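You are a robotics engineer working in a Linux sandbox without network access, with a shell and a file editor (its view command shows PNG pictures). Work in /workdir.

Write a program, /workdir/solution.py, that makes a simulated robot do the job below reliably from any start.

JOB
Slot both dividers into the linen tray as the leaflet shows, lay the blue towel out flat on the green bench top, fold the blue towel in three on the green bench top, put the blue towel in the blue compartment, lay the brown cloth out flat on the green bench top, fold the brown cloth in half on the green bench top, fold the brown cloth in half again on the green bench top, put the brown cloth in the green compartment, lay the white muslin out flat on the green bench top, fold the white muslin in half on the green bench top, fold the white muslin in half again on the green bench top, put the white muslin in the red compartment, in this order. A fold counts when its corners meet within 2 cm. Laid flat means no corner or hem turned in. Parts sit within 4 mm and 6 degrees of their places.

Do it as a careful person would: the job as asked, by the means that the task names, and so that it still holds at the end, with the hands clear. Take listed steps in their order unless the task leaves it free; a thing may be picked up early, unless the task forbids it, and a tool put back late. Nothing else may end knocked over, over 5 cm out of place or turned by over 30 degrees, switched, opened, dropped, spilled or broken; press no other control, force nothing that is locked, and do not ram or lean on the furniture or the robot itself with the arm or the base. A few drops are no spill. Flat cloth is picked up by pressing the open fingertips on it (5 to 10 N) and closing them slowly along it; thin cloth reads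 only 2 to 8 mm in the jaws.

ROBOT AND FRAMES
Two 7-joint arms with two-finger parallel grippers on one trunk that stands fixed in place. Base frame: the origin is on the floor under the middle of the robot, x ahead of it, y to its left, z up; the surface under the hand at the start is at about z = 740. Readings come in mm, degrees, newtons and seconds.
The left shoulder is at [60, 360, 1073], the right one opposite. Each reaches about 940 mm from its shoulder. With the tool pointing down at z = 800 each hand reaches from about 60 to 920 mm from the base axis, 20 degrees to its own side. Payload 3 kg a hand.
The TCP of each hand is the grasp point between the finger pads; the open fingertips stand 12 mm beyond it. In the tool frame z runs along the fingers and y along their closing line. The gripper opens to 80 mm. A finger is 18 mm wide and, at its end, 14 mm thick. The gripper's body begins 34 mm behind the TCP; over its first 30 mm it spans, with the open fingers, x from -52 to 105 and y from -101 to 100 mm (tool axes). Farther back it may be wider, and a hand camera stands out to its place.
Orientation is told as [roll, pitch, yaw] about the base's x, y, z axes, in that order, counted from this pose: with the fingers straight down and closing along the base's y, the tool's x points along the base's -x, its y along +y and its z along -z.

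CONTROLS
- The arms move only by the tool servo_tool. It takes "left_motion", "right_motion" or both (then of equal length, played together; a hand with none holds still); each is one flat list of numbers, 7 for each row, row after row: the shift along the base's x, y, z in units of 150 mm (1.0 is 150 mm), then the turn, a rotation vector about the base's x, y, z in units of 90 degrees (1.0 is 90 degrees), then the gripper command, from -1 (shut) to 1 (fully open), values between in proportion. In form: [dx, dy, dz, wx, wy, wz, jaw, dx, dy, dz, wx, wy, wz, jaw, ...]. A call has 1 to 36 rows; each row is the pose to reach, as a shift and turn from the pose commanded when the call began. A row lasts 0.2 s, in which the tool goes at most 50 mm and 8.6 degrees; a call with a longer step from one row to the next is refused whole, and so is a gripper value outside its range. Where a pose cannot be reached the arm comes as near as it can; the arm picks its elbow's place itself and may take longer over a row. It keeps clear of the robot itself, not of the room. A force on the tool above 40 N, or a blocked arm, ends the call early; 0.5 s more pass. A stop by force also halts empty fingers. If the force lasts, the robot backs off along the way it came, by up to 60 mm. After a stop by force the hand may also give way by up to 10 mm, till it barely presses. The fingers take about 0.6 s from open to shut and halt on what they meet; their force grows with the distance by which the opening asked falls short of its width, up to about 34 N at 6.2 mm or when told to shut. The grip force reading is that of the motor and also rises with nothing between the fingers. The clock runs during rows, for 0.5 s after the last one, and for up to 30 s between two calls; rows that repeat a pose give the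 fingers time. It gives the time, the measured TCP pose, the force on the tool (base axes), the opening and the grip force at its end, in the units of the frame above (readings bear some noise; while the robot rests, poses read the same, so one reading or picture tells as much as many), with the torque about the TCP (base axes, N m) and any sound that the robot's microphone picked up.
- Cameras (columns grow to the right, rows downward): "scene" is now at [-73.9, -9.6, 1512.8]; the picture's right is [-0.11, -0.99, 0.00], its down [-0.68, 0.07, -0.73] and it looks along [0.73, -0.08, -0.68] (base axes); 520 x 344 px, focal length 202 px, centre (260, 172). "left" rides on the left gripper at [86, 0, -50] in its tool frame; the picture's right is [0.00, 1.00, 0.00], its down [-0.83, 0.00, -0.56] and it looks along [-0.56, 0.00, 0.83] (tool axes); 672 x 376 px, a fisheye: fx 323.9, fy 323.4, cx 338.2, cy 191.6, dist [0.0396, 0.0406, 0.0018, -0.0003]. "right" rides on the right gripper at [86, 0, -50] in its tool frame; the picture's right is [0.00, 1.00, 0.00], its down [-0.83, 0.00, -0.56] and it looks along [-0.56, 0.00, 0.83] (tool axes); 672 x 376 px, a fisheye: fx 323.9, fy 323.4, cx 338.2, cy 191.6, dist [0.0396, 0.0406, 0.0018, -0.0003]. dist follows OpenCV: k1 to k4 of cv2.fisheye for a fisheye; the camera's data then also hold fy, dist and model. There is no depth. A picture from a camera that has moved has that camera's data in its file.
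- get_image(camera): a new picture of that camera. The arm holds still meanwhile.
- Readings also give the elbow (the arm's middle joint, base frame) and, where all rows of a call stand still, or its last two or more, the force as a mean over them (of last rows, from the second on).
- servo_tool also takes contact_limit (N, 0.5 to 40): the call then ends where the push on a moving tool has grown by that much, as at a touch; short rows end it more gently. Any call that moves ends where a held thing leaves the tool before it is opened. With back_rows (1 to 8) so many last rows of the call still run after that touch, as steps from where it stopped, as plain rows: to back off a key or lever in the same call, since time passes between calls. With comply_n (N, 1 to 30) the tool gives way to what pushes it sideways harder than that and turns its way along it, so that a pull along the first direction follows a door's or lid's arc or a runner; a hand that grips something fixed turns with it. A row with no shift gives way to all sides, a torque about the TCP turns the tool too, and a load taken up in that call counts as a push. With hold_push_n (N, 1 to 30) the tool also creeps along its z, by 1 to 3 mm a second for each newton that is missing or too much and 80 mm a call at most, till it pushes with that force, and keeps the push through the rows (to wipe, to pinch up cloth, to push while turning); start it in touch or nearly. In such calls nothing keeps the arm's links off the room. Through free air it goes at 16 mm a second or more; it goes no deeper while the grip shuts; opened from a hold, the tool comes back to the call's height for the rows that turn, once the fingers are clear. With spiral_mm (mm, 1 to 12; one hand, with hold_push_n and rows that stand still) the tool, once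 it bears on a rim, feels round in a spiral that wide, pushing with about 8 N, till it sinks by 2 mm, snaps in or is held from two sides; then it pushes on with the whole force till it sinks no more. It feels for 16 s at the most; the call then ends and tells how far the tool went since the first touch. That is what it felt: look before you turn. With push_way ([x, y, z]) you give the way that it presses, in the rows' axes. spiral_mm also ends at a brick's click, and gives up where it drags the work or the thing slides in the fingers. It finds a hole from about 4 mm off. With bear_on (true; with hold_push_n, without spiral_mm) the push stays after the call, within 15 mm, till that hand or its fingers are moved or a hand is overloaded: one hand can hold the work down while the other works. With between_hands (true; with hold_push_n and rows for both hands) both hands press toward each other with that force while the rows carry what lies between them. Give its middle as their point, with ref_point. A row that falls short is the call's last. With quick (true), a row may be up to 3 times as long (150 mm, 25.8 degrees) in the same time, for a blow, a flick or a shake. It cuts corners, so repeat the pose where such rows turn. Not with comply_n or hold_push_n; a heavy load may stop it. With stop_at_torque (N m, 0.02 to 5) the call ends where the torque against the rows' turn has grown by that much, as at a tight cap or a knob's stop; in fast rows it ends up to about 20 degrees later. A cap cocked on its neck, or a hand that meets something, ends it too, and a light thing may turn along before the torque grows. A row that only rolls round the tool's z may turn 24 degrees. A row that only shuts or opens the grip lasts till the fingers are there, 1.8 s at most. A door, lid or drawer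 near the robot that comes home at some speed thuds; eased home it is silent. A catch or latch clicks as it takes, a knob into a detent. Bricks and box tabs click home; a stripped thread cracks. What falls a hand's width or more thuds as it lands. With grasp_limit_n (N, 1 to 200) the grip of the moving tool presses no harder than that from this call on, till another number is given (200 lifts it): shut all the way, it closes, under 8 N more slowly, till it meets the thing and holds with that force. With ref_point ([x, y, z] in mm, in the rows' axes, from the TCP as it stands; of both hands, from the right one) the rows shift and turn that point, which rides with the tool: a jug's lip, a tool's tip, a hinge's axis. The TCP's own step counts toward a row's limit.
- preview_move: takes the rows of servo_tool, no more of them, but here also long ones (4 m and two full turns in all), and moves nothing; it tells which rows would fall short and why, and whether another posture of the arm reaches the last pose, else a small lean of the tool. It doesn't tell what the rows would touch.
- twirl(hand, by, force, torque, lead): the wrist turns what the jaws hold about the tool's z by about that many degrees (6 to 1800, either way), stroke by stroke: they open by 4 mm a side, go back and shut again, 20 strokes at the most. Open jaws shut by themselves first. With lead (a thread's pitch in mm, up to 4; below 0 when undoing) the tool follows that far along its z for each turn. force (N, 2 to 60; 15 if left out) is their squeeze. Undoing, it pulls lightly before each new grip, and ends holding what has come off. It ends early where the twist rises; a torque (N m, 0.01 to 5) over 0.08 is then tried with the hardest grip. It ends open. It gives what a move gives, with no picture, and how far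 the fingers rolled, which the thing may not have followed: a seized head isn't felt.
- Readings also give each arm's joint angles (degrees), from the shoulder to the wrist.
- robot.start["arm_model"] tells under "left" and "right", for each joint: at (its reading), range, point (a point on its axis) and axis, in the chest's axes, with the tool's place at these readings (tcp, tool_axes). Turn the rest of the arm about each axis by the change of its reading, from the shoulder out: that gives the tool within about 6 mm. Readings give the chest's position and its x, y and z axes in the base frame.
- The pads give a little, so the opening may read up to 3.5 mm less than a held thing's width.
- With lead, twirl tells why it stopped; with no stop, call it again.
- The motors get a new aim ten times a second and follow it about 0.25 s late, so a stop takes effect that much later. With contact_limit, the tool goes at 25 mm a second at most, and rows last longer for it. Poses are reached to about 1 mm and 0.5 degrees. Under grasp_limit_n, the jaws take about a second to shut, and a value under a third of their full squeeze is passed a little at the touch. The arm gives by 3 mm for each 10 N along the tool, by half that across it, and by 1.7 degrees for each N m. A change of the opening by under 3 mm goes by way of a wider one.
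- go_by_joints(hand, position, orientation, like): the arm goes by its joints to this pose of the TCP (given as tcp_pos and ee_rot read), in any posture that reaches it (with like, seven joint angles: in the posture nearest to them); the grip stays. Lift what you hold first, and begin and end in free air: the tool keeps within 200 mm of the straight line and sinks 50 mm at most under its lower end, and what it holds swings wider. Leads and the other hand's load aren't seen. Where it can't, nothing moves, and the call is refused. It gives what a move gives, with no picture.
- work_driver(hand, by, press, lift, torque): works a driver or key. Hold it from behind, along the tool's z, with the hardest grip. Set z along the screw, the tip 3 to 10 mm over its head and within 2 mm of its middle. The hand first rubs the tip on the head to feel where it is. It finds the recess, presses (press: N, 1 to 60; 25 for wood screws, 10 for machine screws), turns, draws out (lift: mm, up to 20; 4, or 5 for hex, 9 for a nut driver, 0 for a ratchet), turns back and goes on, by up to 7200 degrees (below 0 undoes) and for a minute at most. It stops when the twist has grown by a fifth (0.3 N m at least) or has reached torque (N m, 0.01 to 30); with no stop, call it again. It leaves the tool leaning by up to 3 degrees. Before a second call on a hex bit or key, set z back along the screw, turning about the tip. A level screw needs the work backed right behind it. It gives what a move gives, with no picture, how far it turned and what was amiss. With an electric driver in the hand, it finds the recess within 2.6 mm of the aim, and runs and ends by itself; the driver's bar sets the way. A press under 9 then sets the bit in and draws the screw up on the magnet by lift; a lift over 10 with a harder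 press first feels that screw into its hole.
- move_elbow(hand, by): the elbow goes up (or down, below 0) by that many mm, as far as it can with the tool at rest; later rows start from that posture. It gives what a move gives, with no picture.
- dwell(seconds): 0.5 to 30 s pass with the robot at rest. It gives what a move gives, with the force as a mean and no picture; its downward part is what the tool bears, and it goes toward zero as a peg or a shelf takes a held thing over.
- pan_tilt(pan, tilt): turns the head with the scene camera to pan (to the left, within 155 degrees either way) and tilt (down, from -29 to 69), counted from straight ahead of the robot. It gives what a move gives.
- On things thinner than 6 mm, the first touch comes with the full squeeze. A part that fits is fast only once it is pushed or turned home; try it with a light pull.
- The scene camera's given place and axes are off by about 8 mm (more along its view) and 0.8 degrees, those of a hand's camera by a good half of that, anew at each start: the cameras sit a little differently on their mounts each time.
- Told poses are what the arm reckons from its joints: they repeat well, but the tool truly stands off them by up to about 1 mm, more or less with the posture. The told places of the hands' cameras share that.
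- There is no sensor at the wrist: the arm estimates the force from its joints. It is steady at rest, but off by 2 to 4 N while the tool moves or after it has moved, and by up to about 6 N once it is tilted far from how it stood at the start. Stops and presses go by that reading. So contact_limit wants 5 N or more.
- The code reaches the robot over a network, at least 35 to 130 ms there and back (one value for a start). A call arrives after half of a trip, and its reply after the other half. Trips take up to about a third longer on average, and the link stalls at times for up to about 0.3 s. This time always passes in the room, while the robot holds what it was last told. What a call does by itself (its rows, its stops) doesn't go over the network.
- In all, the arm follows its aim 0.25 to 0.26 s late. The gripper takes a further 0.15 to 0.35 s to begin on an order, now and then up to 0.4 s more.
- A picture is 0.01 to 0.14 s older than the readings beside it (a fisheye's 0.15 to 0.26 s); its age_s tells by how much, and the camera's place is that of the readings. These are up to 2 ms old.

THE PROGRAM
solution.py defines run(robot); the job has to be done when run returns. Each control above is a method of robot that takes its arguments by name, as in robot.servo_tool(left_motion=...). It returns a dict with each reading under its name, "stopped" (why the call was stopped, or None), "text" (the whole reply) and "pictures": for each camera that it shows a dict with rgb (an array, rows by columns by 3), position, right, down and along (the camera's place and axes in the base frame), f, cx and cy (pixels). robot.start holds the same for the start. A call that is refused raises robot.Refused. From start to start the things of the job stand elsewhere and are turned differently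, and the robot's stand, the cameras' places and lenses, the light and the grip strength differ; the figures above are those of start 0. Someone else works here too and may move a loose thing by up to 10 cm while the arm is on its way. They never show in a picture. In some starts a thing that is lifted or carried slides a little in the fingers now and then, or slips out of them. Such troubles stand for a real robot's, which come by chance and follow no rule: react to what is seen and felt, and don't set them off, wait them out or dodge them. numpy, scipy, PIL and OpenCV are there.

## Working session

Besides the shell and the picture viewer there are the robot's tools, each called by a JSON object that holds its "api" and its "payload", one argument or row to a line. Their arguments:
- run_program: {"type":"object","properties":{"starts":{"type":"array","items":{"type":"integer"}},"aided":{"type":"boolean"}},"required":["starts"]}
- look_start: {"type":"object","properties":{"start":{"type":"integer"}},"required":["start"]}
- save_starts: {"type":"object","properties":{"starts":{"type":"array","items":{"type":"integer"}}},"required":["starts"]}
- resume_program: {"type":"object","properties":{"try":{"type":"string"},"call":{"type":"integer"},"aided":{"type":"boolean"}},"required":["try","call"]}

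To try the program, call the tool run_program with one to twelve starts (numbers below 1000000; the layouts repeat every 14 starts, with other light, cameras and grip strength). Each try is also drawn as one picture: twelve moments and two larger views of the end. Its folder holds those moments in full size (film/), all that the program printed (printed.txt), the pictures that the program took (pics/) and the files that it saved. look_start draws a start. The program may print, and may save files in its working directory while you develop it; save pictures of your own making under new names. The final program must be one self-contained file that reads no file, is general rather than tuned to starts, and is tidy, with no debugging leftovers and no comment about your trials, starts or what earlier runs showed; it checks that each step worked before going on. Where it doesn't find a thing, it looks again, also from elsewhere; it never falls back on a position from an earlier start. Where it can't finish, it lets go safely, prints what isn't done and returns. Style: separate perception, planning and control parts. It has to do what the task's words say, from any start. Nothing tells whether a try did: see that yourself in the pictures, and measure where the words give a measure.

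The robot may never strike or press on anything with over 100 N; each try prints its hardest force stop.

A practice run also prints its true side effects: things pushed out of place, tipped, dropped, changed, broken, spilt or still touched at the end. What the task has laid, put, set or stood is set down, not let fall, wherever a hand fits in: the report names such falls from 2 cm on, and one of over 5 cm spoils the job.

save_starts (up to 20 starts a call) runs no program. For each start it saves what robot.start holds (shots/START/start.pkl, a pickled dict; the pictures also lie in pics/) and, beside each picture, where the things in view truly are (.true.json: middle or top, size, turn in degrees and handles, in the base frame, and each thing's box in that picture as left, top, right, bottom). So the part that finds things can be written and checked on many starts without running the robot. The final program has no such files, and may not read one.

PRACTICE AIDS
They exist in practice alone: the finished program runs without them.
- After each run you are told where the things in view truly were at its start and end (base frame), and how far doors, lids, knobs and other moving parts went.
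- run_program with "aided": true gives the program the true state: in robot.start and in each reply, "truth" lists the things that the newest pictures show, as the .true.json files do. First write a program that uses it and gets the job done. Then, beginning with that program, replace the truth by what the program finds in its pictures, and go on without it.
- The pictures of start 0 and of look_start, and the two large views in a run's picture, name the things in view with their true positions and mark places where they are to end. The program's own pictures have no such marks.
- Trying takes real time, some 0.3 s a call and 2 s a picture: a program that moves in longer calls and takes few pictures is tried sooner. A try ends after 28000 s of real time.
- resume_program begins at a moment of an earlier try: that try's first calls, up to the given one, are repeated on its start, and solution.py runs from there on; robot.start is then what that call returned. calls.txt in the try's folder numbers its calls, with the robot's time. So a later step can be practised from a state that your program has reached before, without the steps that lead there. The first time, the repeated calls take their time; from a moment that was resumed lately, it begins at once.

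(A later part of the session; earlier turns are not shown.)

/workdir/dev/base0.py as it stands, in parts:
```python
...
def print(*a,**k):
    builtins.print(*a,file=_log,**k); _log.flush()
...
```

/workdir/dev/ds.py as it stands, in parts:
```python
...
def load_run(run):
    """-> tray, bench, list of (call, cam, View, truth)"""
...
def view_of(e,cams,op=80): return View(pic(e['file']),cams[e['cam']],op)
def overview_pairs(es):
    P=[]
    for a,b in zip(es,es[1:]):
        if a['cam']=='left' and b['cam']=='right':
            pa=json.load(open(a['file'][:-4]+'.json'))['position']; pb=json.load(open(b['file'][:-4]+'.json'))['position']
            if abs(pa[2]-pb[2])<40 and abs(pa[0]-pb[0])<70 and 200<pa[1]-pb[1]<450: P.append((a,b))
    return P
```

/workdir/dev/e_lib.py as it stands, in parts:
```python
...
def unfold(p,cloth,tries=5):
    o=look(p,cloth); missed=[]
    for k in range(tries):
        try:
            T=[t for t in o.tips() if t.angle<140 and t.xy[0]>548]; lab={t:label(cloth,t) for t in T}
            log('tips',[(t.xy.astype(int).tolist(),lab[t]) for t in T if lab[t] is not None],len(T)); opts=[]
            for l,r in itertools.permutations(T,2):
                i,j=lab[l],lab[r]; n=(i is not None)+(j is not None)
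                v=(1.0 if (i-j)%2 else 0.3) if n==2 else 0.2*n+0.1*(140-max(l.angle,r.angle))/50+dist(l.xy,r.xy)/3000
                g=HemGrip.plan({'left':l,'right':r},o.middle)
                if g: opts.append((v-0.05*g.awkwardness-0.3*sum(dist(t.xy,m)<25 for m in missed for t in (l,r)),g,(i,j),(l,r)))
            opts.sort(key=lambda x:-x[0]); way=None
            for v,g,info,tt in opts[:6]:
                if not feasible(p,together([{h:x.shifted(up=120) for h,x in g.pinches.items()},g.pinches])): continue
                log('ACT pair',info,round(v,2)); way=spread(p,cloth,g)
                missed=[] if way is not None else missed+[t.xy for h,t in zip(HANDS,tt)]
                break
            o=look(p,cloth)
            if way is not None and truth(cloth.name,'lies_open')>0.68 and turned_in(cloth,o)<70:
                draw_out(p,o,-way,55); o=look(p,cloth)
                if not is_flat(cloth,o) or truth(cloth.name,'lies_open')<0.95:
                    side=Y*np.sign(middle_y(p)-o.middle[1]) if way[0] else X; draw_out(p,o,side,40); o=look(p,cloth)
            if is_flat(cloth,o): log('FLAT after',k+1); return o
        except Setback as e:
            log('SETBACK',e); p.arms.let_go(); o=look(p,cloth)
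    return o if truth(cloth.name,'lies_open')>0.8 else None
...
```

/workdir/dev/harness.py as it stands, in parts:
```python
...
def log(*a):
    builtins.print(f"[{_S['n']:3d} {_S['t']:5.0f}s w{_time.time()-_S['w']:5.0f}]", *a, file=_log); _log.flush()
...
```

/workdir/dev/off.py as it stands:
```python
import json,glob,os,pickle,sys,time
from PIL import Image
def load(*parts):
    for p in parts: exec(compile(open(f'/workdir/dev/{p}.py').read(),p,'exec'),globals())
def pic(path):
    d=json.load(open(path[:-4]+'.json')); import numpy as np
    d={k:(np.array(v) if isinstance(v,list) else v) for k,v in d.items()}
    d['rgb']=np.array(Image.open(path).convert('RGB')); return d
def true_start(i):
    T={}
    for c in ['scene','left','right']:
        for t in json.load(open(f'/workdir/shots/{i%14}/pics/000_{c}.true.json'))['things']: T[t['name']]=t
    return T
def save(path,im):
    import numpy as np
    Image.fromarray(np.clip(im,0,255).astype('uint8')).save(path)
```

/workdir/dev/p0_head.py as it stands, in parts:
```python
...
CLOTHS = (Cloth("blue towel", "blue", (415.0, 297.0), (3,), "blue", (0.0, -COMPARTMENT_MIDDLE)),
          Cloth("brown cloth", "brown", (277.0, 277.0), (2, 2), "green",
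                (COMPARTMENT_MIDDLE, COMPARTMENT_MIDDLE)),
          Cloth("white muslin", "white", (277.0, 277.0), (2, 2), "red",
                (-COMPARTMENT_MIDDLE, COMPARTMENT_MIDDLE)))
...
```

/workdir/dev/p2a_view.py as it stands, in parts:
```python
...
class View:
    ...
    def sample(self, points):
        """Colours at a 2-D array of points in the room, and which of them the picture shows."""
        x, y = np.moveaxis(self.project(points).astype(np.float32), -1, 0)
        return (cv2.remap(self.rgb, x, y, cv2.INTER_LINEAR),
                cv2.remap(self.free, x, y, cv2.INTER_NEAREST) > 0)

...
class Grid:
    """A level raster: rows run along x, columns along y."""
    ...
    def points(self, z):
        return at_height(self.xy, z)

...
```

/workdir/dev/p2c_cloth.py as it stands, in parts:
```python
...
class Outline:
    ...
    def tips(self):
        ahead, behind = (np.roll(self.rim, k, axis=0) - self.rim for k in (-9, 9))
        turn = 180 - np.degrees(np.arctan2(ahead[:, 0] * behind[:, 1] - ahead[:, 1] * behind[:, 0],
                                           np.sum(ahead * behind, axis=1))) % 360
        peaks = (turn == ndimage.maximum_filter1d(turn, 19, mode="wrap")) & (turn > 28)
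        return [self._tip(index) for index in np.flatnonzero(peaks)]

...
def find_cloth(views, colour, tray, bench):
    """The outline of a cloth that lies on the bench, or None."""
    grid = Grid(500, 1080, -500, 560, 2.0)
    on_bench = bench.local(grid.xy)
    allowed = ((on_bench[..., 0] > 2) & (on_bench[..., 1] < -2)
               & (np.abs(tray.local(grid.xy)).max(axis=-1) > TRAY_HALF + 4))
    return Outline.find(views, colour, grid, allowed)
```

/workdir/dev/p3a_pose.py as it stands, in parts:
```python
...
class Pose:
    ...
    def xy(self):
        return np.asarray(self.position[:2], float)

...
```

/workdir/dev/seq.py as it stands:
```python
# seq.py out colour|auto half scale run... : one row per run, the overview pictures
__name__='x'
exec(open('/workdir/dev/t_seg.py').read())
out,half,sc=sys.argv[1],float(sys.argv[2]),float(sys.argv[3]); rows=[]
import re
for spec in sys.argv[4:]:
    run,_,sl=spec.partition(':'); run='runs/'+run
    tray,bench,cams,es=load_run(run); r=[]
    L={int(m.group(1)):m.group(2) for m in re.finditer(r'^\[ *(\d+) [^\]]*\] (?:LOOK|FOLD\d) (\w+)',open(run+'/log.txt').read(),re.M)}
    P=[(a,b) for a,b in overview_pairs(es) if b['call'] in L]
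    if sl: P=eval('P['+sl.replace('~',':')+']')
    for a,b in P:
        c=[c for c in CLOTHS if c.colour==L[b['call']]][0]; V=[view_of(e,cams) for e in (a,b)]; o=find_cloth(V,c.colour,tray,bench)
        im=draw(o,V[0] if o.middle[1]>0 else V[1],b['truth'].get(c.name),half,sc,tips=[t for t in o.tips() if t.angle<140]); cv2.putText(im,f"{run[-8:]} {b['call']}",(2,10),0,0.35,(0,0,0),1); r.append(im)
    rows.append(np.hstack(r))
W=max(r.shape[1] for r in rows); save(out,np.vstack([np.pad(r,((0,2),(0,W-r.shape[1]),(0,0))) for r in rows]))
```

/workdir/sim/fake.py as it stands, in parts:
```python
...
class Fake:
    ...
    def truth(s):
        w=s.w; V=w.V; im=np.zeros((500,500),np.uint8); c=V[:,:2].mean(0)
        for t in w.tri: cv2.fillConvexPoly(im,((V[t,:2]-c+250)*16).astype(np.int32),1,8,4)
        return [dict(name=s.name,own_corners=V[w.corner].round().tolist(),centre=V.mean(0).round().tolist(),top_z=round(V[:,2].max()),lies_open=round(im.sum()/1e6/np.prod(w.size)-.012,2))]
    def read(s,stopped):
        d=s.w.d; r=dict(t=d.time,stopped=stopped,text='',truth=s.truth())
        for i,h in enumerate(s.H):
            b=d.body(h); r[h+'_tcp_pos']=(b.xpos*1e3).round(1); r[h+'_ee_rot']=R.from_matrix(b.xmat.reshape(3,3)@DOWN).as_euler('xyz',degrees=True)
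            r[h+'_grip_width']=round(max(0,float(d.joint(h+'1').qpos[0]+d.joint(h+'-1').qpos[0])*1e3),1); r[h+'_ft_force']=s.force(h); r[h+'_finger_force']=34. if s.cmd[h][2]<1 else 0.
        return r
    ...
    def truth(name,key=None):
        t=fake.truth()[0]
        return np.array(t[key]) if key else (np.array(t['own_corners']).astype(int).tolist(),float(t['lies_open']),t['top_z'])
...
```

View /workdir/v/m.png

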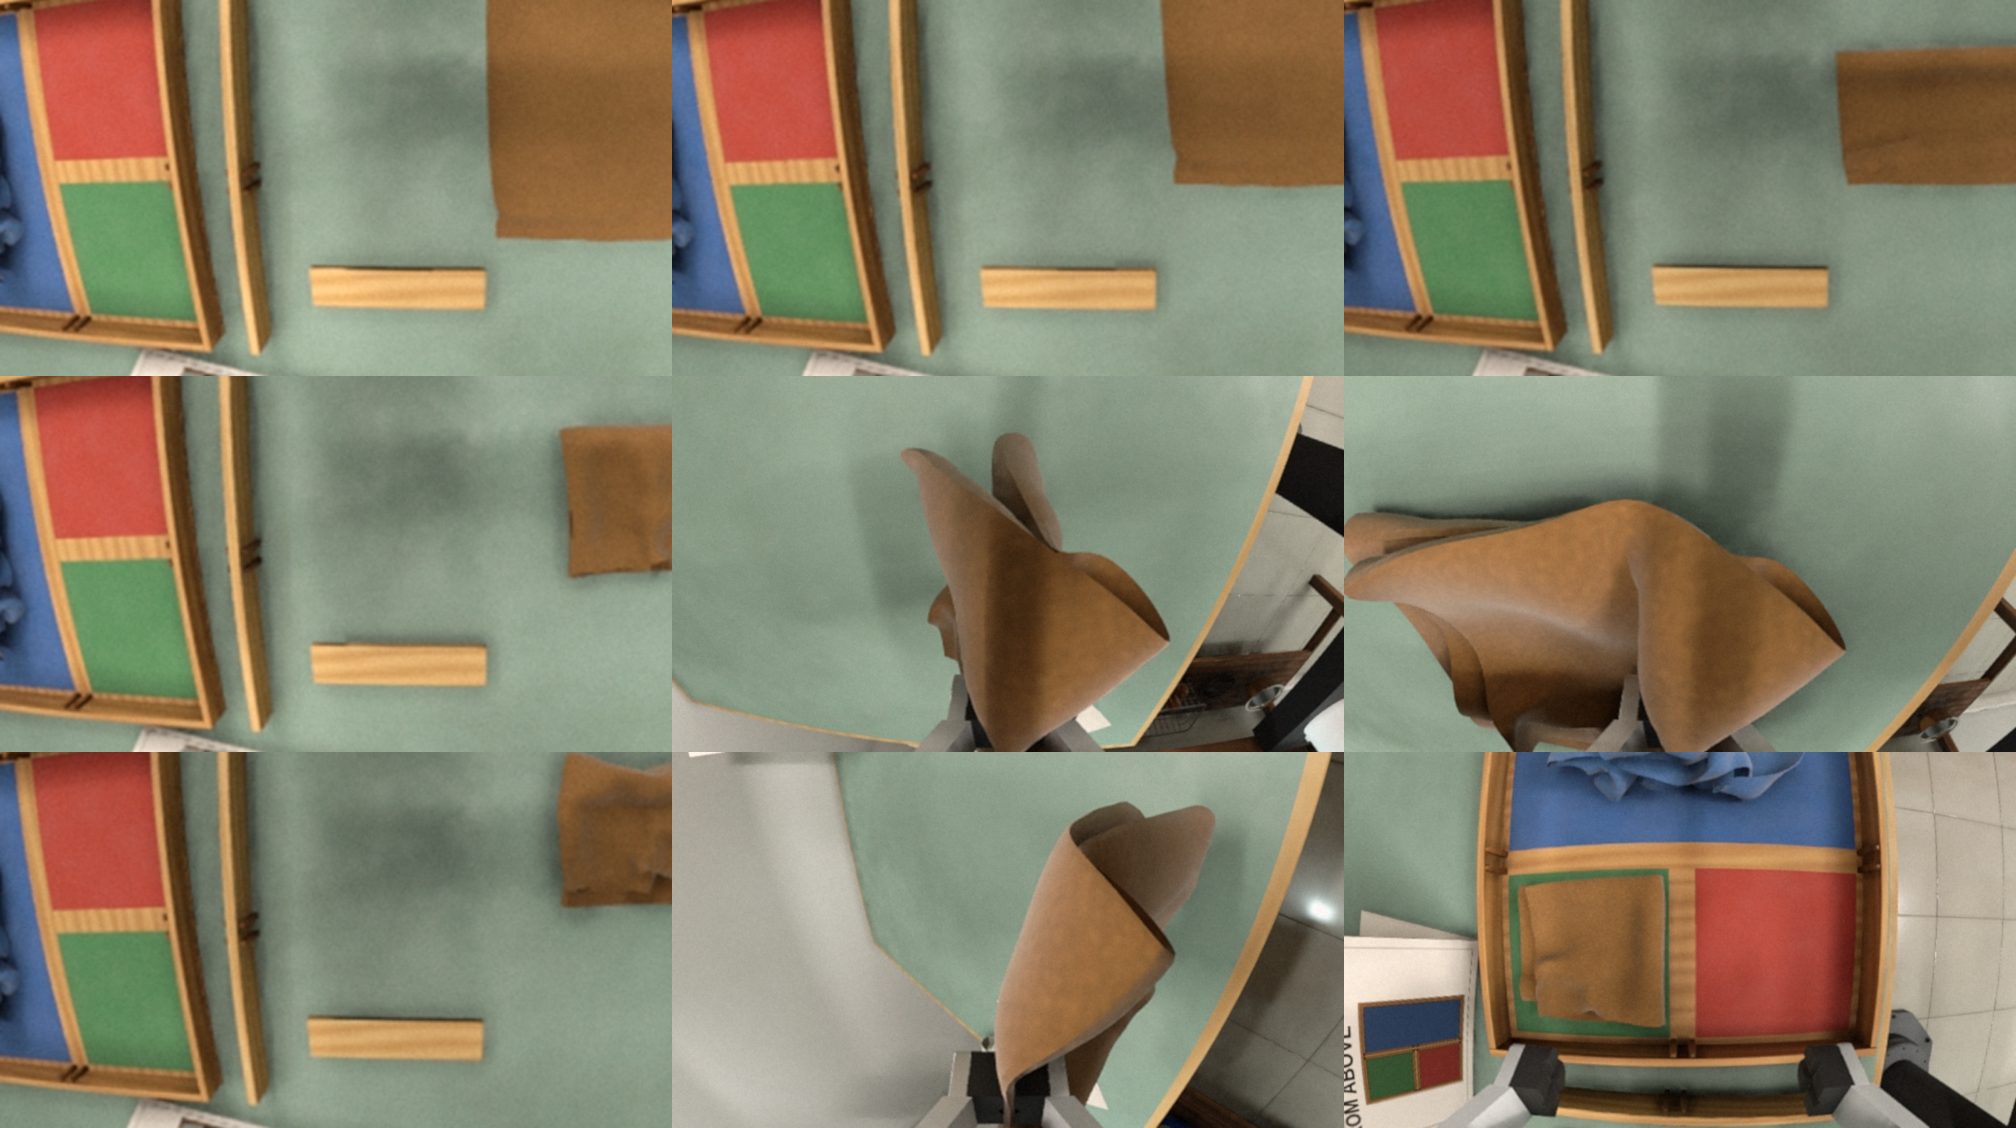

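```bash
cd /workdir; cat dev/t_seg.py dev/ds.py; python3 dev/seq.py v/m.png 165 1.5 '022_start6:2~6' '022_start6:6~10'
```

```text
exec(open('/workdir/dev/ds.py').read()); load('p0_head','p1_geom','p2a_view','p2b_tray','p2c_cloth')
def draw(o,view,truth=None,half=190,sc=1.0,tips=None,centre=None):
    c=o.middle if centre is None else centre
    g=Grid.around(c,half,1/sc); im=view.sample(g.points(741))[0]; im=np.ascontiguousarray(np.clip(im*min(1.6,150/np.median(im)),0,255).astype('uint8')[::-1,::-1])
    P=lambda xy:(int(round((c[1]+half-xy[1])*sc))-1,int(round((c[0]+half-xy[0])*sc))-1)
    for q in o.rim[::3]: cv2.circle(im,P(q),0,(255,0,0),-1)
    for k,t in enumerate(o.tips() if tips is None else tips):
        cv2.line(im,P(t.xy),P(t.xy+15*t.inward),(255,255,0),1); cv2.putText(im,f'{t.angle:.0f}' if not t.chance else f'{t.chance*100:.0f}%',P(t.xy-14*t.inward+[0,10]),0,0.35,(0,0,0),1)
    if truth:
        for k,q in enumerate(truth['own_corners']): cv2.circle(im,P(q),4,(255,0,255) if q[2]<746 else (0,255,255),1); cv2.putText(im,str(k),P(np.array(q[:2])+[3,-5]),0,0.35,(255,0,255),1)
    return im
if __name__=='__main__':
  rows=[]
  for run in ('011_start10','011_start4','011_start9'):
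    tray,bench,cams,es=load_run('runs/'+run); a,b=overview_pairs(es)[0]
    V=[view_of(e,cams) for e in (a,b)]; r=[]
    for c in CLOTHS:
        t0=time.time(); o=find_cloth(V,c.colour,tray,bench); T=o.tips(); print(run,c.name,o.area,time.time()-t0)
        for t in T: print('   ',t.xy.round(),round(t.angle),round(t.bluntness,1),t.runs,round(t.mottle,3),round(t.parallax,1),round(min(dist(t.xy,q[:2]) for q in b['truth'][c.name]['own_corners'])))
        r.append(draw(o,V[0] if o.middle[1]>0 else V[1],b['truth'][c.name],160,1.2))
    rows.append(np.hstack(r))
  save('v/m.png',np.vstack(rows))
exec(open('/workdir/dev/off.py').read())
def load_run(run):
    """-> tray, bench, list of (call, cam, View, truth)"""
    t,b,c=pickle.load(open(f'{run}/cal.pkl','rb'))
    cams={}
    for h in c: cams[h]=Camera(); cams[h].__dict__.update(c[h])
    files=[f for f in sorted(glob.glob(f'{run}/pics/*.png'),key=lambda f:int(os.path.basename(f).split('_')[0])) if not os.path.basename(f).startswith('000')]
    lines=[l.split(' ',2) for l in open(f'{run}/truth.txt')] if os.path.exists(f'{run}/truth.txt') else []
    out=[]
    for i,f in enumerate(files):
        cam=f[:-4].split('_')[-1]
        tr=json.loads(lines[i][2]) if i<len(lines) else {}
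        out.append(dict(file=f,call=int(lines[i][0]) if i<len(lines) else -1,cam=cam,truth=tr))
    return Frame(**t),Frame(**b),cams,out
def view_of(e,cams,op=80): return View(pic(e['file']),cams[e['cam']],op)
def overview_pairs(es):
    P=[]
    for a,b in zip(es,es[1:]):
        if a['cam']=='left' and b['cam']=='right':
            pa=json.load(open(a['file'][:-4]+'.json'))['position']; pb=json.load(open(b['file'][:-4]+'.json'))['position']
            if abs(pa[2]-pb[2])<40 and abs(pa[0]-pb[0])<70 and 200<pa[1]-pb[1]<450: P.append((a,b))
    return PTraceback (most recent call last):
  File "/workdir/dev/seq.py", line 15, in <module>
    rows.append(np.hstack(r))
                ~~~~~~~~~^^^
    return _nx.concatenate(arrs, 1, dtype=dtype, casting=casting)
           ~~~~~~~~~~~~~~~^^^^^^^^^^^^^^^^^^^^^^^^^^^^^^^^^^^^^^^
ValueError: need at least one array to concatenate
```

View /workdir/v/m.png

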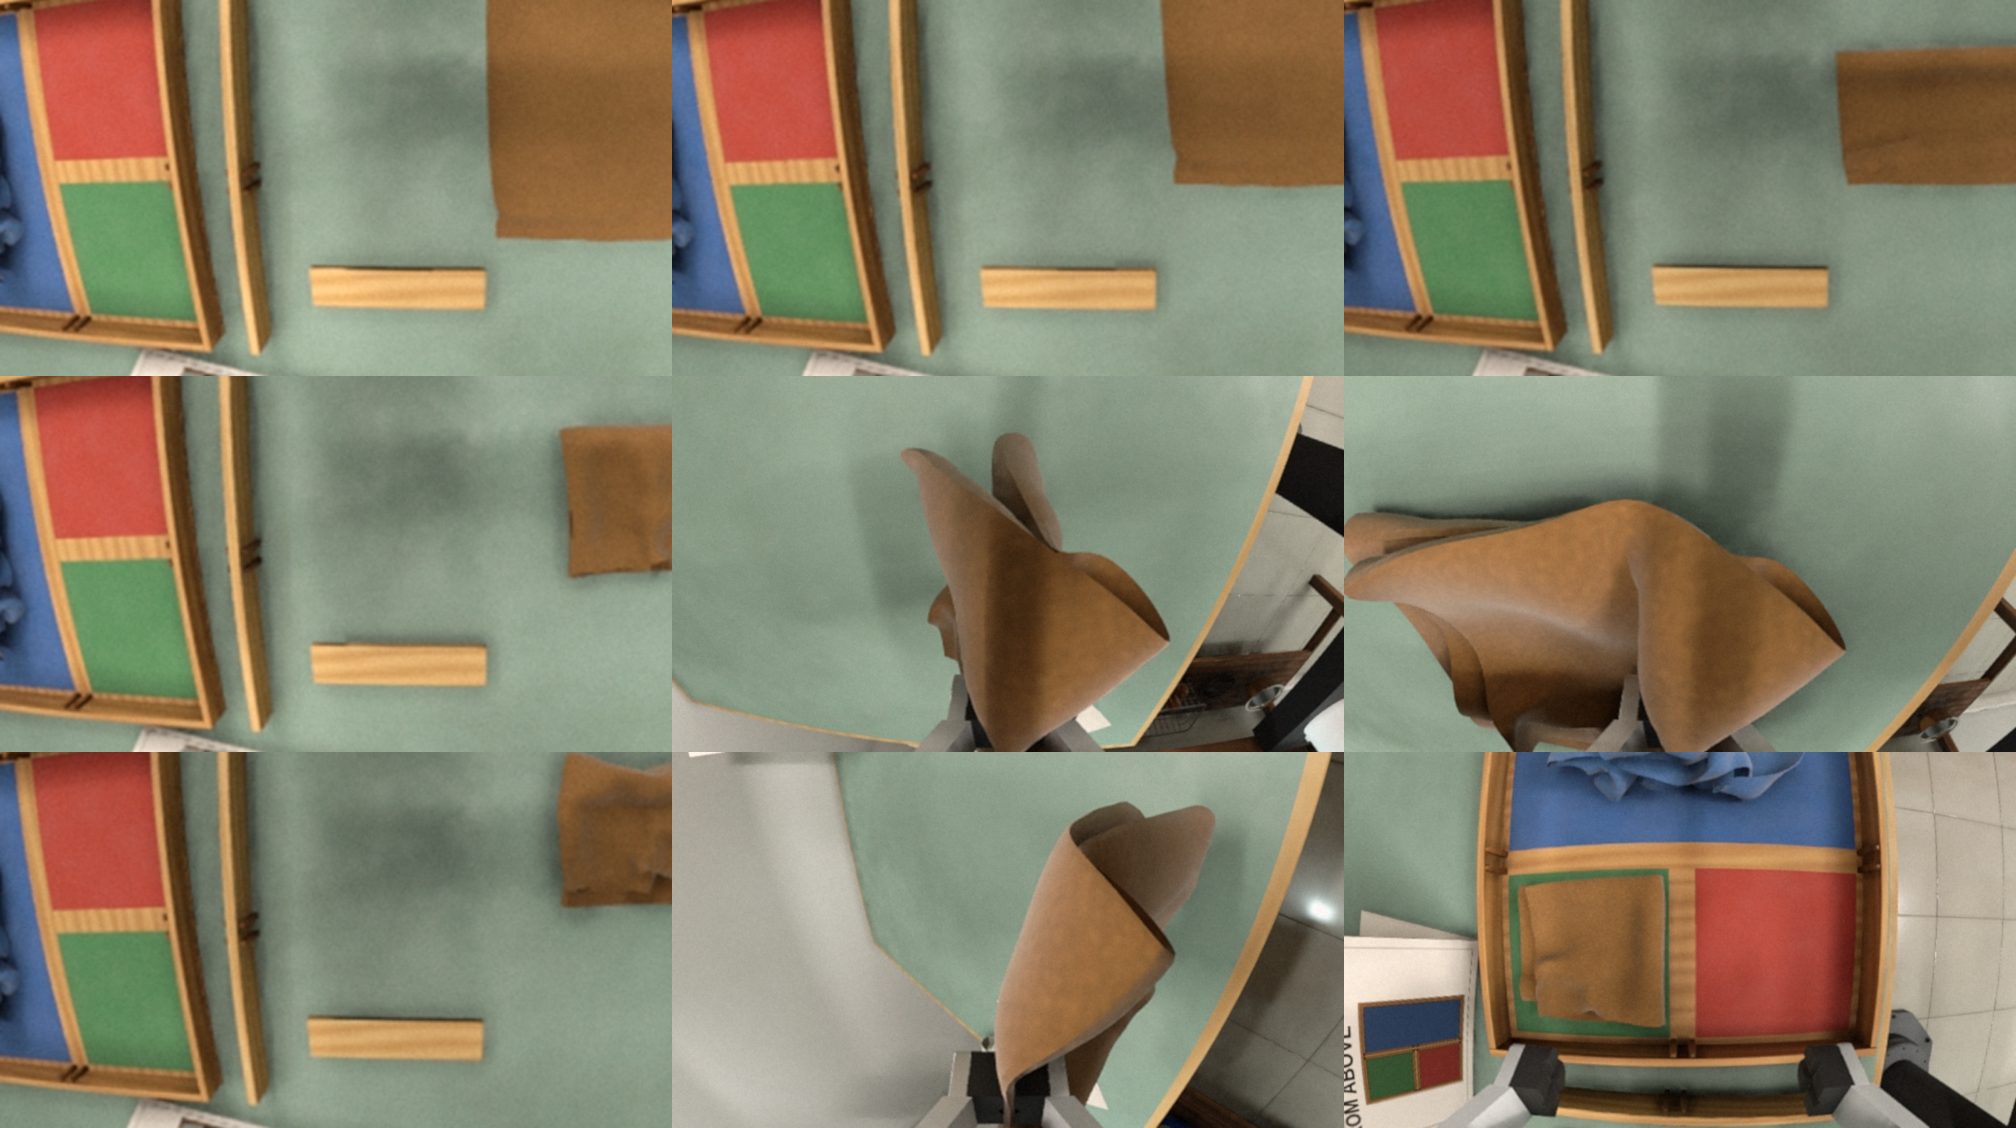

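```bash
cd /workdir; python3 - <<'E'
s=open('dev/ds.py').read()
s=s.replace("    out=[]\n    for i,f in enumerate(files):","    out=[]\n    if lines and len(files)>len(lines): files=files[-len(lines):]\n    for i,f in enumerate(files):")
open('dev/ds.py','w').write(s)
E
rm v/m.png; python3 dev/seq.py v/m.png 160 1.2 '022_start6:2~6' '022_start6:6~10' && ls -la v/m.png
```

```text
-rw-r--r-- 1 agent agent 1039992 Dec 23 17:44 v/m.png
```

View /workdir/v/m.png

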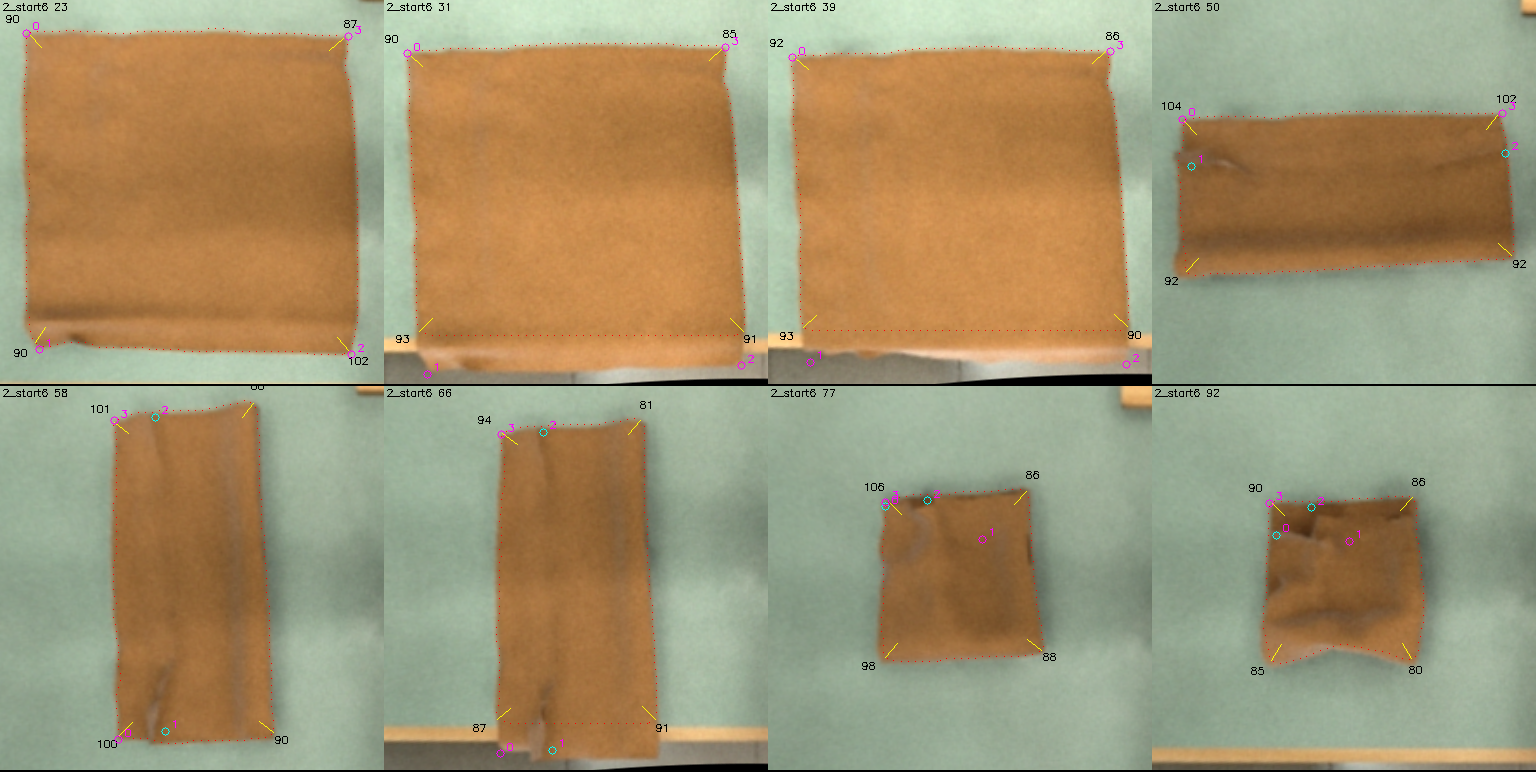

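```bash
cd /workdir; for s in 0 1 2 3 4 5 6 7 8 9 10 11; do echo "== $s"; grep -v '^   \.' runs/015_start$s/log.txt | sed -n '/tips/,$p' | grep -E "ACT|pinch|taut|LOOK|FLAT|SETB" | sed -E 's/^\[[^]]*\] //; s/array//g; s/\(\[ *[0-9.]+, +[-0-9.]+, +([0-9.]+ *)\]\)/\1/g; s/box \[[^]]*\] -?[0-9]+ //; s/\(\[\[.*\]\], ([0-9.]+), ([0-9.]+)\)/ open \1 top \2/; s/LOOK [a-z]+ area/L/; s/ACT pair/\nA/; s/pinch //; s/.left.: //; s/.right.: //' | sed '/FLAT/q' | tr '\n' '|' | sed 's/||/\n/g' | cut -c1-260; echo; done
```

```text
== 0
|A (0, None) 0.26|{(2.5, 759.4, -80, 18), (3.2, ([ 637.9, -275. ,  755.3]), -8, 0)}|taut 179 -> 322 [2.5, 3.2] side 1.0|L 0.41 [338.6 221.3]  open 0.39 top 793.0
A (1, 3) 0.3|{(2.8, 754. , -55, 0), (0.0, 755.8, 79, 0)}|L 0.41 [346.5 204.7]  open 0.4 top 793.0
A (0, 3) 0.62|{(1.8, 757.6, -167, 38), (0.0, 755.9, 78, 0)}|L 0.42 [348.6 208.4]  open 0.41 top 787.0
A (1, 3) -0.6|{(2.5, 754.6, -66, 0), (0.0, 755.8, 76, 0)}|L 0.43 [350.7 219.5]  open 0.41 top 789.0|

== 1
|A (0, 3) 1.0|{(3.9, 760.1, -100, 0), (2.3, 753.5, 114, 0)}|taut 160 -> 324 [3.9, 2.3] side 1.0|L 0.70 [351.3 287.3]  open 0.66 top 779.0
A (None, 2) 0.35|{(2.6, 756.9, -99, 0), (2.3, 753.8, 76, 0)}|taut 233 -> 253 [2.3, 2.3] side -1.0|SETBACK the left hand fell short|L 0.27 [352.3 124.5]  open 0.3 top 789.0
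A (None, 3) 0.28|{(3.9, 756.6, -22, 0), (3.6, 757.1, 52, 20)}|taut 219 -> 254 [3.9, 3.6] side 1.0|SETBACK the left hand fell short|L 0.28 [319.8 132.6]  open 0.28 top 815.0|L 0.28 [321.3 132.6]  open 0.28 top 815.0|

== 2
|A (0, 3) 0.98|{(3.0, 758.1, -85, 8), (2.5, 754.2, 107, 0)}|taut 159 -> 330 [2.8, 2.2] side 1.0|L 0.55 [347.6 280.5]  open 0.53 top 787.0
A (1, 2) 0.97|{(2.5, 756.1, -63, 15), (2.5, ([ 692.4, -154. ,  753.9]), 61, 0)}|taut 250 -> 364 [2.5, 2.5] side -1.0|L 0.98 [416.8 297.7]  open 0.96 top 753.0|L 1.00 [415.7 300.3]  open 0.97 top 750.0|FLAT after 2|

== 3
|A (0, 3) 0.95|{(3.1, 760.4, -80, 15), (2.3, 753.8, 119, 0)}|taut 128 -> 315 [3.1, 2.3] side 1.0|L 0.56 [322.1 285.1]  open 0.55 top 796.0
A (1, 2) 0.99|{(2.3, 754.4, -69, 5), (2.3, 753.5, 59, 0)}|taut 240 -> 384 [2.0, 2.3] side -1.0|L 0.97 [413.1 289.1]  open 0.96 top 761.0|L 0.98 [411.8 300.8]  open 0.97 top 758.0|FLAT after 2|

== 4
L 0.35 [228.3 172.5]  open 0.35 top 791.0|L 0.35 [228.1 172.6]  open 0.35 top 791.0|L 0.35 [228.3 172.6]  open 0.35 top 791.0|L 0.35 [228.7 172.6]  open 0.35 top 791.0|L 0.35 [228.9 172.6]  open 0.35 top 791.0|L 0.35 [228.9 172.6]  open 0.35 top 791.0|

== 5
|A (None, 2) 0.33|{(2.3, 755.4, -130, 0), (2.3, 753.7, 25, 0)}|taut 124 -> 215 [2.3, 2.3] side -1.0|L 0.70 [259.1 251.5]  open 0.71 top 771.0
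A (0, 3) 1.0|{(2.3, 753.9, -22, 0), (2.1, 753.4, 108, 0)}|taut 197 -> 212 [2.5, 2.1] side 1.0|L 1.02 [331.2 272.6]  open 0.91 top 773.0
A (1, 2) 1.0|{(2.1, 753.6, -97, 0), (8.5, ([ 644. , -209.9,  753.5]), 90, 0)}|taut 222 -> 247 [2.1, 8.5] side -1.0|L 0.94 [276.9 271.4]  open 0.93 top 759.0|L 0.96 [277.7 274.8]  open 0.95 top 759.0|L 0.97 [278.4 275.2]  open 0.97 top 759.0
A (1, 2) 1.0|{(2.3, 753.7, -103, 0), (2.1, 753.4, 97, 0)}|taut 227 -> 248 [2.3, 2.1] side -1.0|L 0.91 [278. 261.]  open 0.91 top 763.0|L 0.97 [278.5 275.8]  open 0.97 top 759.0|L 0.97 [280.2 272.2]  open 0.96 top 758.0|FLAT after 4|

== 6
|A (None, 3) 0.31|{(2.4, ([784. ,  63.9, 754.7]), -126, 0), (2.1, 754.6, 97, 10)}|taut 129 -> 186 [2.4, 2.1] side 1.0|L 0.80 [345.5 272. ]  open 0.71 top 773.0
A (1, 2) 1.0|{(2.1, 753.4, -91, 0), (2.1, 753.5, 97, 0)}|taut 172 -> 237 [2.1, 2.1] side -1.0|L 0.93 [275.5 269.7]  open 0.93 top 755.0|L 1.06 [361.3 315.3]  open 0.95 top 751.0|L 1.07 [399.3 311.3]  open 0.96 top 752.0
A (1, 2) 1.0|{(2.1, ([625. ,  43.9, 753.5]), -79, 0), (1.8, 753.7, 91, 0)}|taut 223 -> 239 [2.1, 1.8] side -1.0|L 0.94 [275.3 269.3]  open 0.93 top 754.0|L 1.07 [363.3 315.3]  open 0.96 top 750.0|L 1.07 [402.  309.6]  open 0.95 top 752.0
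A (1, 2) 1.0|{(1.8, ([622. ,  43.2, 753.8]), -75, 0), (2.1, 753.3, 91, 0)}|taut 224 -> 239 [1.8, 2.1] side -1.0|L 0.92 [274.7 267.1]  open 0.91 top 765.0|L 1.07 [365.3 313.3]  open 0.96 top 750.0|L 1.07 [403.3 309.3]  open 0.96 top 750.0
A (1, 2) 1.0|{(2.1, ([622.4,  43. , 753.5]), -86, 0), (1.8, 753.2, 94, 0)}|taut 224 -> 237 [2.1, 1.8] side -1.0|L 0.94 [275.3 269.3]  open 0.93 top 754.0|L 1.07 [363.3 315.3]  open 0.96 top 751.0|L 1.07 [399.3 311.3]  open 0.96 top 751.0
A (1, 2) 1.0|{(1.8, 753.5, -76, 0), (1.8, 753.1, 90, 0)}|taut 222 -> 237 [1.8, 2.1] side -1.0|L 0.95 [275.9 274.3]  open 0.95 top 753.0|L 1.07 [367.3 317.3]  open 0.97 top 749.0|L 1.08 [406.1 311.5]  open 0.96 top 750.0|L 0.97 [277.1 276.3]  open 0.98 top 750.

== 7
L 0.37 [220.1 197.2]  open 0.38 top 789.0|L 0.37 [219.8 197.1]  open 0.38 top 789.0|L 0.37 [220.1 197.2]  open 0.38 top 789.0|L 0.37 [219.9 197.8]  open 0.38 top 789.0|L 0.37 [220.2 197.4]  open 0.38 top 789.0|L 0.37 [220.1 197.1]  open 0.38 top 789.0|

== 8
|A (None, None) 0.05|{(2.4, ([753.9, 145. , 753.5]), -45, 0), (2.1, 754.5, 36, 5)}|taut 173 -> 260 [2.4, 2.1] side 1.0|L 0.47 [323.8 192.9]  open 0.37 top 784.0
A (0, None) 0.3|{(2.1, 754.5, -57, 8), (3.5, 757. , 137, 13)}|taut 163 -> 229 [2.1, 3.5] side -1.0|L 0.30 [255.3 151.3]  open 0.32 top 783.0
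A (0, None) 0.38|{(2.4, 753.3, -81, 0), (3.4, 752.8, 98, 0)}|taut 203 -> 226 [2.4, 3.4] side -1.0|L 0.28 [257.6 136.9]  open 0.29 top 787.0
A (None, None) 0.15|{(4.0, ([660. , -64.1, 755.4]), -108, 0), (3.4, 757.9, 27, 0)}|taut 166 -> 204 [4.0, 3.0] side 1.0|L 0.29 [294.2 134.6]  open 0.22 top 779.0|L 0.29 [293.2 134.8]  open 0.22 top 779.0|L 0.29 [293.3 134.9]  open 0.22 top 779.0|

== 9
|A (None, None) -0.02|{(2.9, 754.2, -103, 0), (2.7, 757. , 81, 20)}|SETBACK the left hand fell short|L 0.34 [255. 139.]  open 0.35 top 778.0
A (0, 3) 1.0|{(2.1, 753.7, -96, 0), (2.3, 757.2, 7, 0)}|taut 202 -> 237 [2.1, 2.3] side 1.0|L 0.79 [306.2 255.3]  open 0.72 top 795.0
A (1, 2) 1.0|{(2.1, ([671. ,   7.3, 754. ]), -63, 0), (10.3, 753.9, 127, 0)}|taut 218 -> 247 [2.1, 9.9] side -1.0|L 0.91 [277.5 265.8]  open 0.9 top 757.0|L 0.92 [275.3 271.3]  open 0.91 top 754.0|L 0.92 [278.5 265.2]  open 0.91 top 754.0
A (1, 2) 1.0|{(2.1, 753.7, -99, 0), (1.9, 754.5, 88, 0)}|taut 226 -> 259 [2.1, 1.9] side -1.0|L 0.89 [278.7 262.3]  open 0.89 top 768.0|L 0.96 [284.7 277.4]  open 0.96 top 753.0|FLAT after 4|

== 10
|A (0, 3) 0.93|{(1.6, 755.2, -119, 0), (2.0, 755.6, 78, 18)}|SETBACK the left hand fell short|L 0.47 [264.3 164.6]  open 0.47 top 774.0
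A (0, None) 0.36|{(1.8, ([723. , 134.5, 754.4]), -92, 0), (2.5, 753.8, 161, 0)}|taut 215 -> 248 [1.8, 2.5] side -1.0|L 0.49 [245.6 216.1]  open 0.52 top 779.0
A (None, 2) 0.37|{(9.2, 754.4, -112, 8), (2.2, ([ 626.7, -249. ,  755.5]), 65, 0)}|taut 183 -> 243 [9.2, 2.2] side 1.0|L 0.87 [281.7 254.9]  open 0.85 top 762.0|L 0.90 [274.1 272.2]  open 0.89 top 759.0|L 0.90 [282.7 263.6]  open 0.89 top 759.0
A (0, 3) 1.0|{(2.2, 753.5, -102, 0), (9.9, 753.6, 81, 0)}|taut 225 -> 249 [2.2, 9.9] side -1.0|L 0.95 [277.7 270.3]  open 0.95 top 752.0|L 0.97 [275.3 275.3]  open 0.96 top 751.0|FLAT after 4|

== 11
|A (None, 2) 0.32|{(2.7, 754.8, -138, 0), (5.9, 753.4, -5, 0)}|taut 155 -> 334 [2.7, 2.3] side -1.0|L 0.38 [357.7 158.1]  open 0.4 top 768.0
A (3, 2) 1.0|{(2.3, 754. , -131, 0), (2.3, ([ 561. , -267.1,  753.8]), 38, 0)}|taut 194 -> 226 [2.3, 2.3] side 1.0|L 0.95 [341.5 269.3]  open 0.85 top 764.0
A (0, 1) 1.0|{(2.0, 753.7, -99, 0), (2.0, 753.4, 97, 0)}|taut 216 -> 235 [2.0, 2.0] side -1.0|L 0.94 [277.2 271.6]  open 0.93 top 753.0|L 1.05 [365.3 281.3]  open 0.94 top 753.0|L 1.06 [374.1 298.8]  open 0.94 top 753.0
A (0, 1) 1.0|{(2.3, 753.8, -91, 0), (2.3, 753.3, 93, 0)}|taut 228 -> 244 [2.3, 2.0] side -1.0|L 0.94 [278.  268.8]  open 0.92 top 756.0|L 0.97 [287.7 275.7]  open 0.96 top 751.0|L 1.07 [382.6 292.9]  open 0.94 top 751.0
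A (0, 1) 1.0|{(2.3, 754.1, -96, 0), (2.3, 753.2, 93, 0)}|taut 225 -> 242 [2.3, 2.3] side -1.0|L 0.94 [278.9 269.1]  open 0.93 top 760.0|L 1.07 [376.9 277.7]  open 0.96 top 754.0|L 1.07 [371.6 307.2]  open 0.94 top 755.0
A (0, 1) 1.0|{(2.3, 753.7, -96, 0), (2.3, 753.8, 100, 0)}|taut 224 -> 247 [2.3, 2.3] side -1.0|L 0.93 [278.4 264.6]  open 0.93 top 764.0|L 0.97 [287.6 276.3]  open 0.95 top 756.0|L 1.07 [380.1 293.9]  open 0.94 top 758.0|L 0.96 [277.3 273.3]  open 0.95 top 757
```

```bash
cd /workdir; nproc; cat > dev/mkds.py <<'E'
# mkds.py RUNGLOB... : tips with labels -> ds/RUN.pkl
__name__='x'
import sys,os,glob,pickle
from multiprocessing import get_context
exec(open('/workdir/dev/t_seg.py').read())
def one(run):
    out=f'/workdir/ds/{os.path.basename(run)}.pkl'
    if not os.path.exists(run+'/cal.pkl') or not os.path.exists(run+'/truth.txt'): return 0
    tray,bench,cams,es=load_run(run); R=[]; last={}
    for a,b in overview_pairs(es):
        V=None
        for c in CLOTHS:
            t=b['truth'].get(c.name)
            if not t: continue
            K=np.array(t['own_corners'])
            if c.name in last and np.abs(last[c.name]-K).max()<6: continue
            if K[:,1].mean()<tray.origin[1]+190 or K[:,2].min()<730: continue
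            last[c.name]=K; V=V or [view_of(e,cams) for e in (a,b)]
            o=find_cloth(V,c.colour,tray,bench)
            if o is None or abs(o.area/np.prod(c.size)-t['lies_open'])>0.1: continue
            R.append(dict(run=os.path.basename(run),call=b['call'],colour=c.colour,K=K,open=t['lies_open'],area=o.area/np.prod(c.size),middle=o.middle,tips=[dict(vars(x)) for x in o.tips()],files=(a['file'],b['file'])))
    pickle.dump(R,open(out,'wb')); return len(R)
os.makedirs('/workdir/ds',exist_ok=True)
runs=sorted(r for g in sys.argv[1:] for r in glob.glob('/workdir/runs/'+g))
import os
pids=[]
for k in range(4):
    pid=os.fork()
    if pid==0:
        cv2.setNumThreads(1)
        for r in runs[k::4]: print(os.path.basename(r),one(r),end='; ',flush=True)
        os._exit(0)
    pids.append(pid)
for p in pids: os.waitpid(p,0)
E
time OMP_NUM_THREADS=1 python3 dev/mkds.py '011_*' '012_*' '015_*'
```

```text
2
011_start9 3; 011_start4 3; 011_start2 3; 011_start10 4; 012_start11 7; 012_start10 9; 012_start1 10; 012_start0 10; 012_start5 9; 012_start4 7; 012_start3 11; 012_start2 10; 012_start8 9; 012_start9 10; 012_start7 10; 012_start6 9; 015_start10 11; 015_start1 6; 015_start4 3; 015_start0 8; 015_start11 14; 015_start3 8; 015_start8 7; 015_start2 8; 015_start7 3; 015_start5 12; 015_start6 18; 015_start9 15; 
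real	0m13.905s
user	0m24.920s
sys	0m2.248s
```

```bash
cd /workdir; cat > dev/t_tip.py <<'E'
import pickle,glob,numpy as np,sys
from scipy.optimize import minimize
R=[r for f in sorted(glob.glob('/workdir/ds/*.pkl')) for r in pickle.load(open(f,'rb'))]
def lab(r,t):
    d=np.linalg.norm(r['K'][:,:2]-t['xy'],axis=1); i=d.argmin(); return i if d[i]<14 else None
def feats(r,t):
    a=t['angle']; return [1,abs(a-88)/30,max(a-110,0)/30,max(60-a,0)/30,min(t['bluntness'],6)/2,np.log(min(t['runs'])/30),np.log(max(t['runs'])/30),np.log(t['mottle']+0.02)+2.5,np.log(t['parallax']+1),np.linalg.norm(t['xy']-r['middle'])/np.sqrt(r['area']*(123e3 if r['colour']=='blue' else 76.7e3))*4-3]
N='1 |a-88| a>110 a<60 blunt runmin runmax mottle parallax radius'.split()
D=[(r,t) for r in R if r['open']<0.88 for t in r['tips'] if t['angle']<145]
X=np.array([feats(*d) for d in D]); y=np.array([lab(*d) is not None for d in D],float)
def fit(X,y): return minimize(lambda w:np.logaddexp(0,-(2*y-1)*(X@w)).sum()+0.3*w[1:]@w[1:],np.zeros(X.shape[1])).x
if __name__=='__main__':
    print(len(R),len(D),y.mean()); w=fit(X,y); print(dict(zip(N,w.round(2))))
    g=np.array([int(r['run'].split('start')[1])%4 for r,t in D]); p=np.zeros(len(y))
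    for k in range(4): p[g==k]=1/(1+np.exp(-X[g==k]@fit(X[g!=k],y[g!=k])))
    print('logloss',-np.mean(y*np.log(p)+(1-y)*np.log(1-p)))
    for lo,hi in ((0,.05),(.05,.15),(.15,.3),(.3,.5),(.5,.7),(.7,.85),(.85,1)): m=(p>=lo)&(p<hi); print(lo,hi,m.sum(),y[m].mean().round(2))
    for lo,hi in ((0,.42),(.42,.6),(.6,.88)):
        S=[r for r in R if lo<=r['open']<hi]; vis=[len({lab(r,t) for t in r['tips'] if t['angle']<145}-{None}) for r in S]
        top=[]; 
        for r in S:
            I=[i for i,d in enumerate(D) if d[0] is r]; I.sort(key=lambda i:-p[i]); top.append([y[i] for i in I[:2]]+[0]*(2-len(I[:2])))
        print(lo,hi,len(S),'visible corners',np.bincount(vis,minlength=5),'top1,top2',np.mean(top,0).round(2))
E
python3 dev/t_tip.py
```

```text
237 1092 0.3901098901098901
{'1': np.float64(2.09), '|a-88|': np.float64(-1.16), 'a>110': np.float64(-1.08), 'a<60': np.float64(4.98), 'blunt': np.float64(-0.5), 'runmin': np.float64(-0.11), 'runmax': np.float64(-0.35), 'mottle': np.float64(-1.03), 'parallax': np.float64(-0.51), 'radius': np.float64(-0.34)}
logloss 0.5100763266186907
0 0.05 96 0.1
0.05 0.15 205 0.14
0.15 0.3 184 0.2
0.3 0.5 212 0.28
0.5 0.7 198 0.57
0.7 0.85 151 0.89
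0.85 1 46 0.96
0 0.42 161 visible corners [ 5 33 75 35 13] top1,top2 [0.83 0.58]
0.42 0.6 13 visible corners [0 0 9 3 1] top1,top2 [0.85 0.77]
0.6 0.88 16 visible corners [0 1 0 6 9] top1,top2 [1.   0.81]
```

```bash
cd /workdir; grep -h -o '"name": "tray leaflet"[^}]*' -r shots runs/01[0-5]*/pics/*.true.json 2>/dev/null | sort | uniq | head -5; python3 - <<'E'
import json,glob
for f in glob.glob('/workdir/shots/*/**/*.true.json',recursive=True):
    t=json.load(open(f))
    for x in (t['things'] if isinstance(t,dict) else t):
        if 'leaflet' in x['name']: print(f[15:18],{k:v for k,v in x.items() if k!='box'})
E
cat > /tmp/v.py <<'E'
__name__='x'
exec(open('/workdir/dev/t_seg.py').read()); R=[]
for run in ('015_start0','015_start1','015_start3'):
    tray,bench,cams,es=load_run('runs/'+run); a,b=overview_pairs(es)[1]; g=Grid(460,1250,-560,560,2.)
    A,B=[view_of(e,cams).sample(g.points(741))[0] for e in (a,b)]; im=np.where(g.xy[...,1:]>0,A,B).clip(0,255).astype('uint8')[::-1,::-1].copy()
    for x in (900,1000,1100): cv2.line(im,(0,(1250-x)//2),(560,(1250-x)//2),(255,255,0),1)
    cv2.line(im,(280,0),(280,400),(255,255,0),1); R.append(im)
save('v/m.png',np.hstack(R))
E
python3 /tmp/v.py; wc -l sim/*.py; sed -n 1,200p sim/fake.py | cut -c1-170 | grep -n "def \|class "
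```

```text
  151 sim/fake.py
    9 sim/t0.py
   15 sim/t1.py
   13 sim/t2.py
   51 sim/world.py
  239 total
7:def tinted(t,level): return np.array([(BENCH[0]+4)/(BENCH[1]+4)*np.exp(t[0]),1,(BENCH[2]+4)/(BENCH[1]+4)*np.exp(t[1])])*(level+4)-4
10:class Refused(Exception): pass
11:class Fake:
13:    def __init__(s,w,name,colour):
16:    def force(s,h):
19:    def truth(s):
23:    def read(s,stopped):
29:    def preview_move(s,**k): return dict(text='')
30:    def servo_tool(s,quick=False,contact_limit=None,hold_push_n=None,push_way=None,**k):
34:        def tick():
72:    def carry(s,dt):
95:    def snap(s): s.film.append((s.w.V.copy(),[(s.w.d.geom_xpos[g]*1e3,s.w.d.geom_xmat[g].reshape(3,3).copy(),s.w.m.geom_size[g]*1e3) for g in range(s.w.m.ngeom) if s.w.m.
96:    def get_image(s,camera):
100:        def px(P):
105:def paint(im,V,tri,px,eye,col,wire=False,boxes=()):
113:def sheet(path,rows,tri,size=190,span=520,elev=50):
122:def crumple(w,seed):
130:def program(*extra,logfile=None):
136:def workplace(G,fake,out=sys.stdout):
139:    def truth(name,key=None):
```

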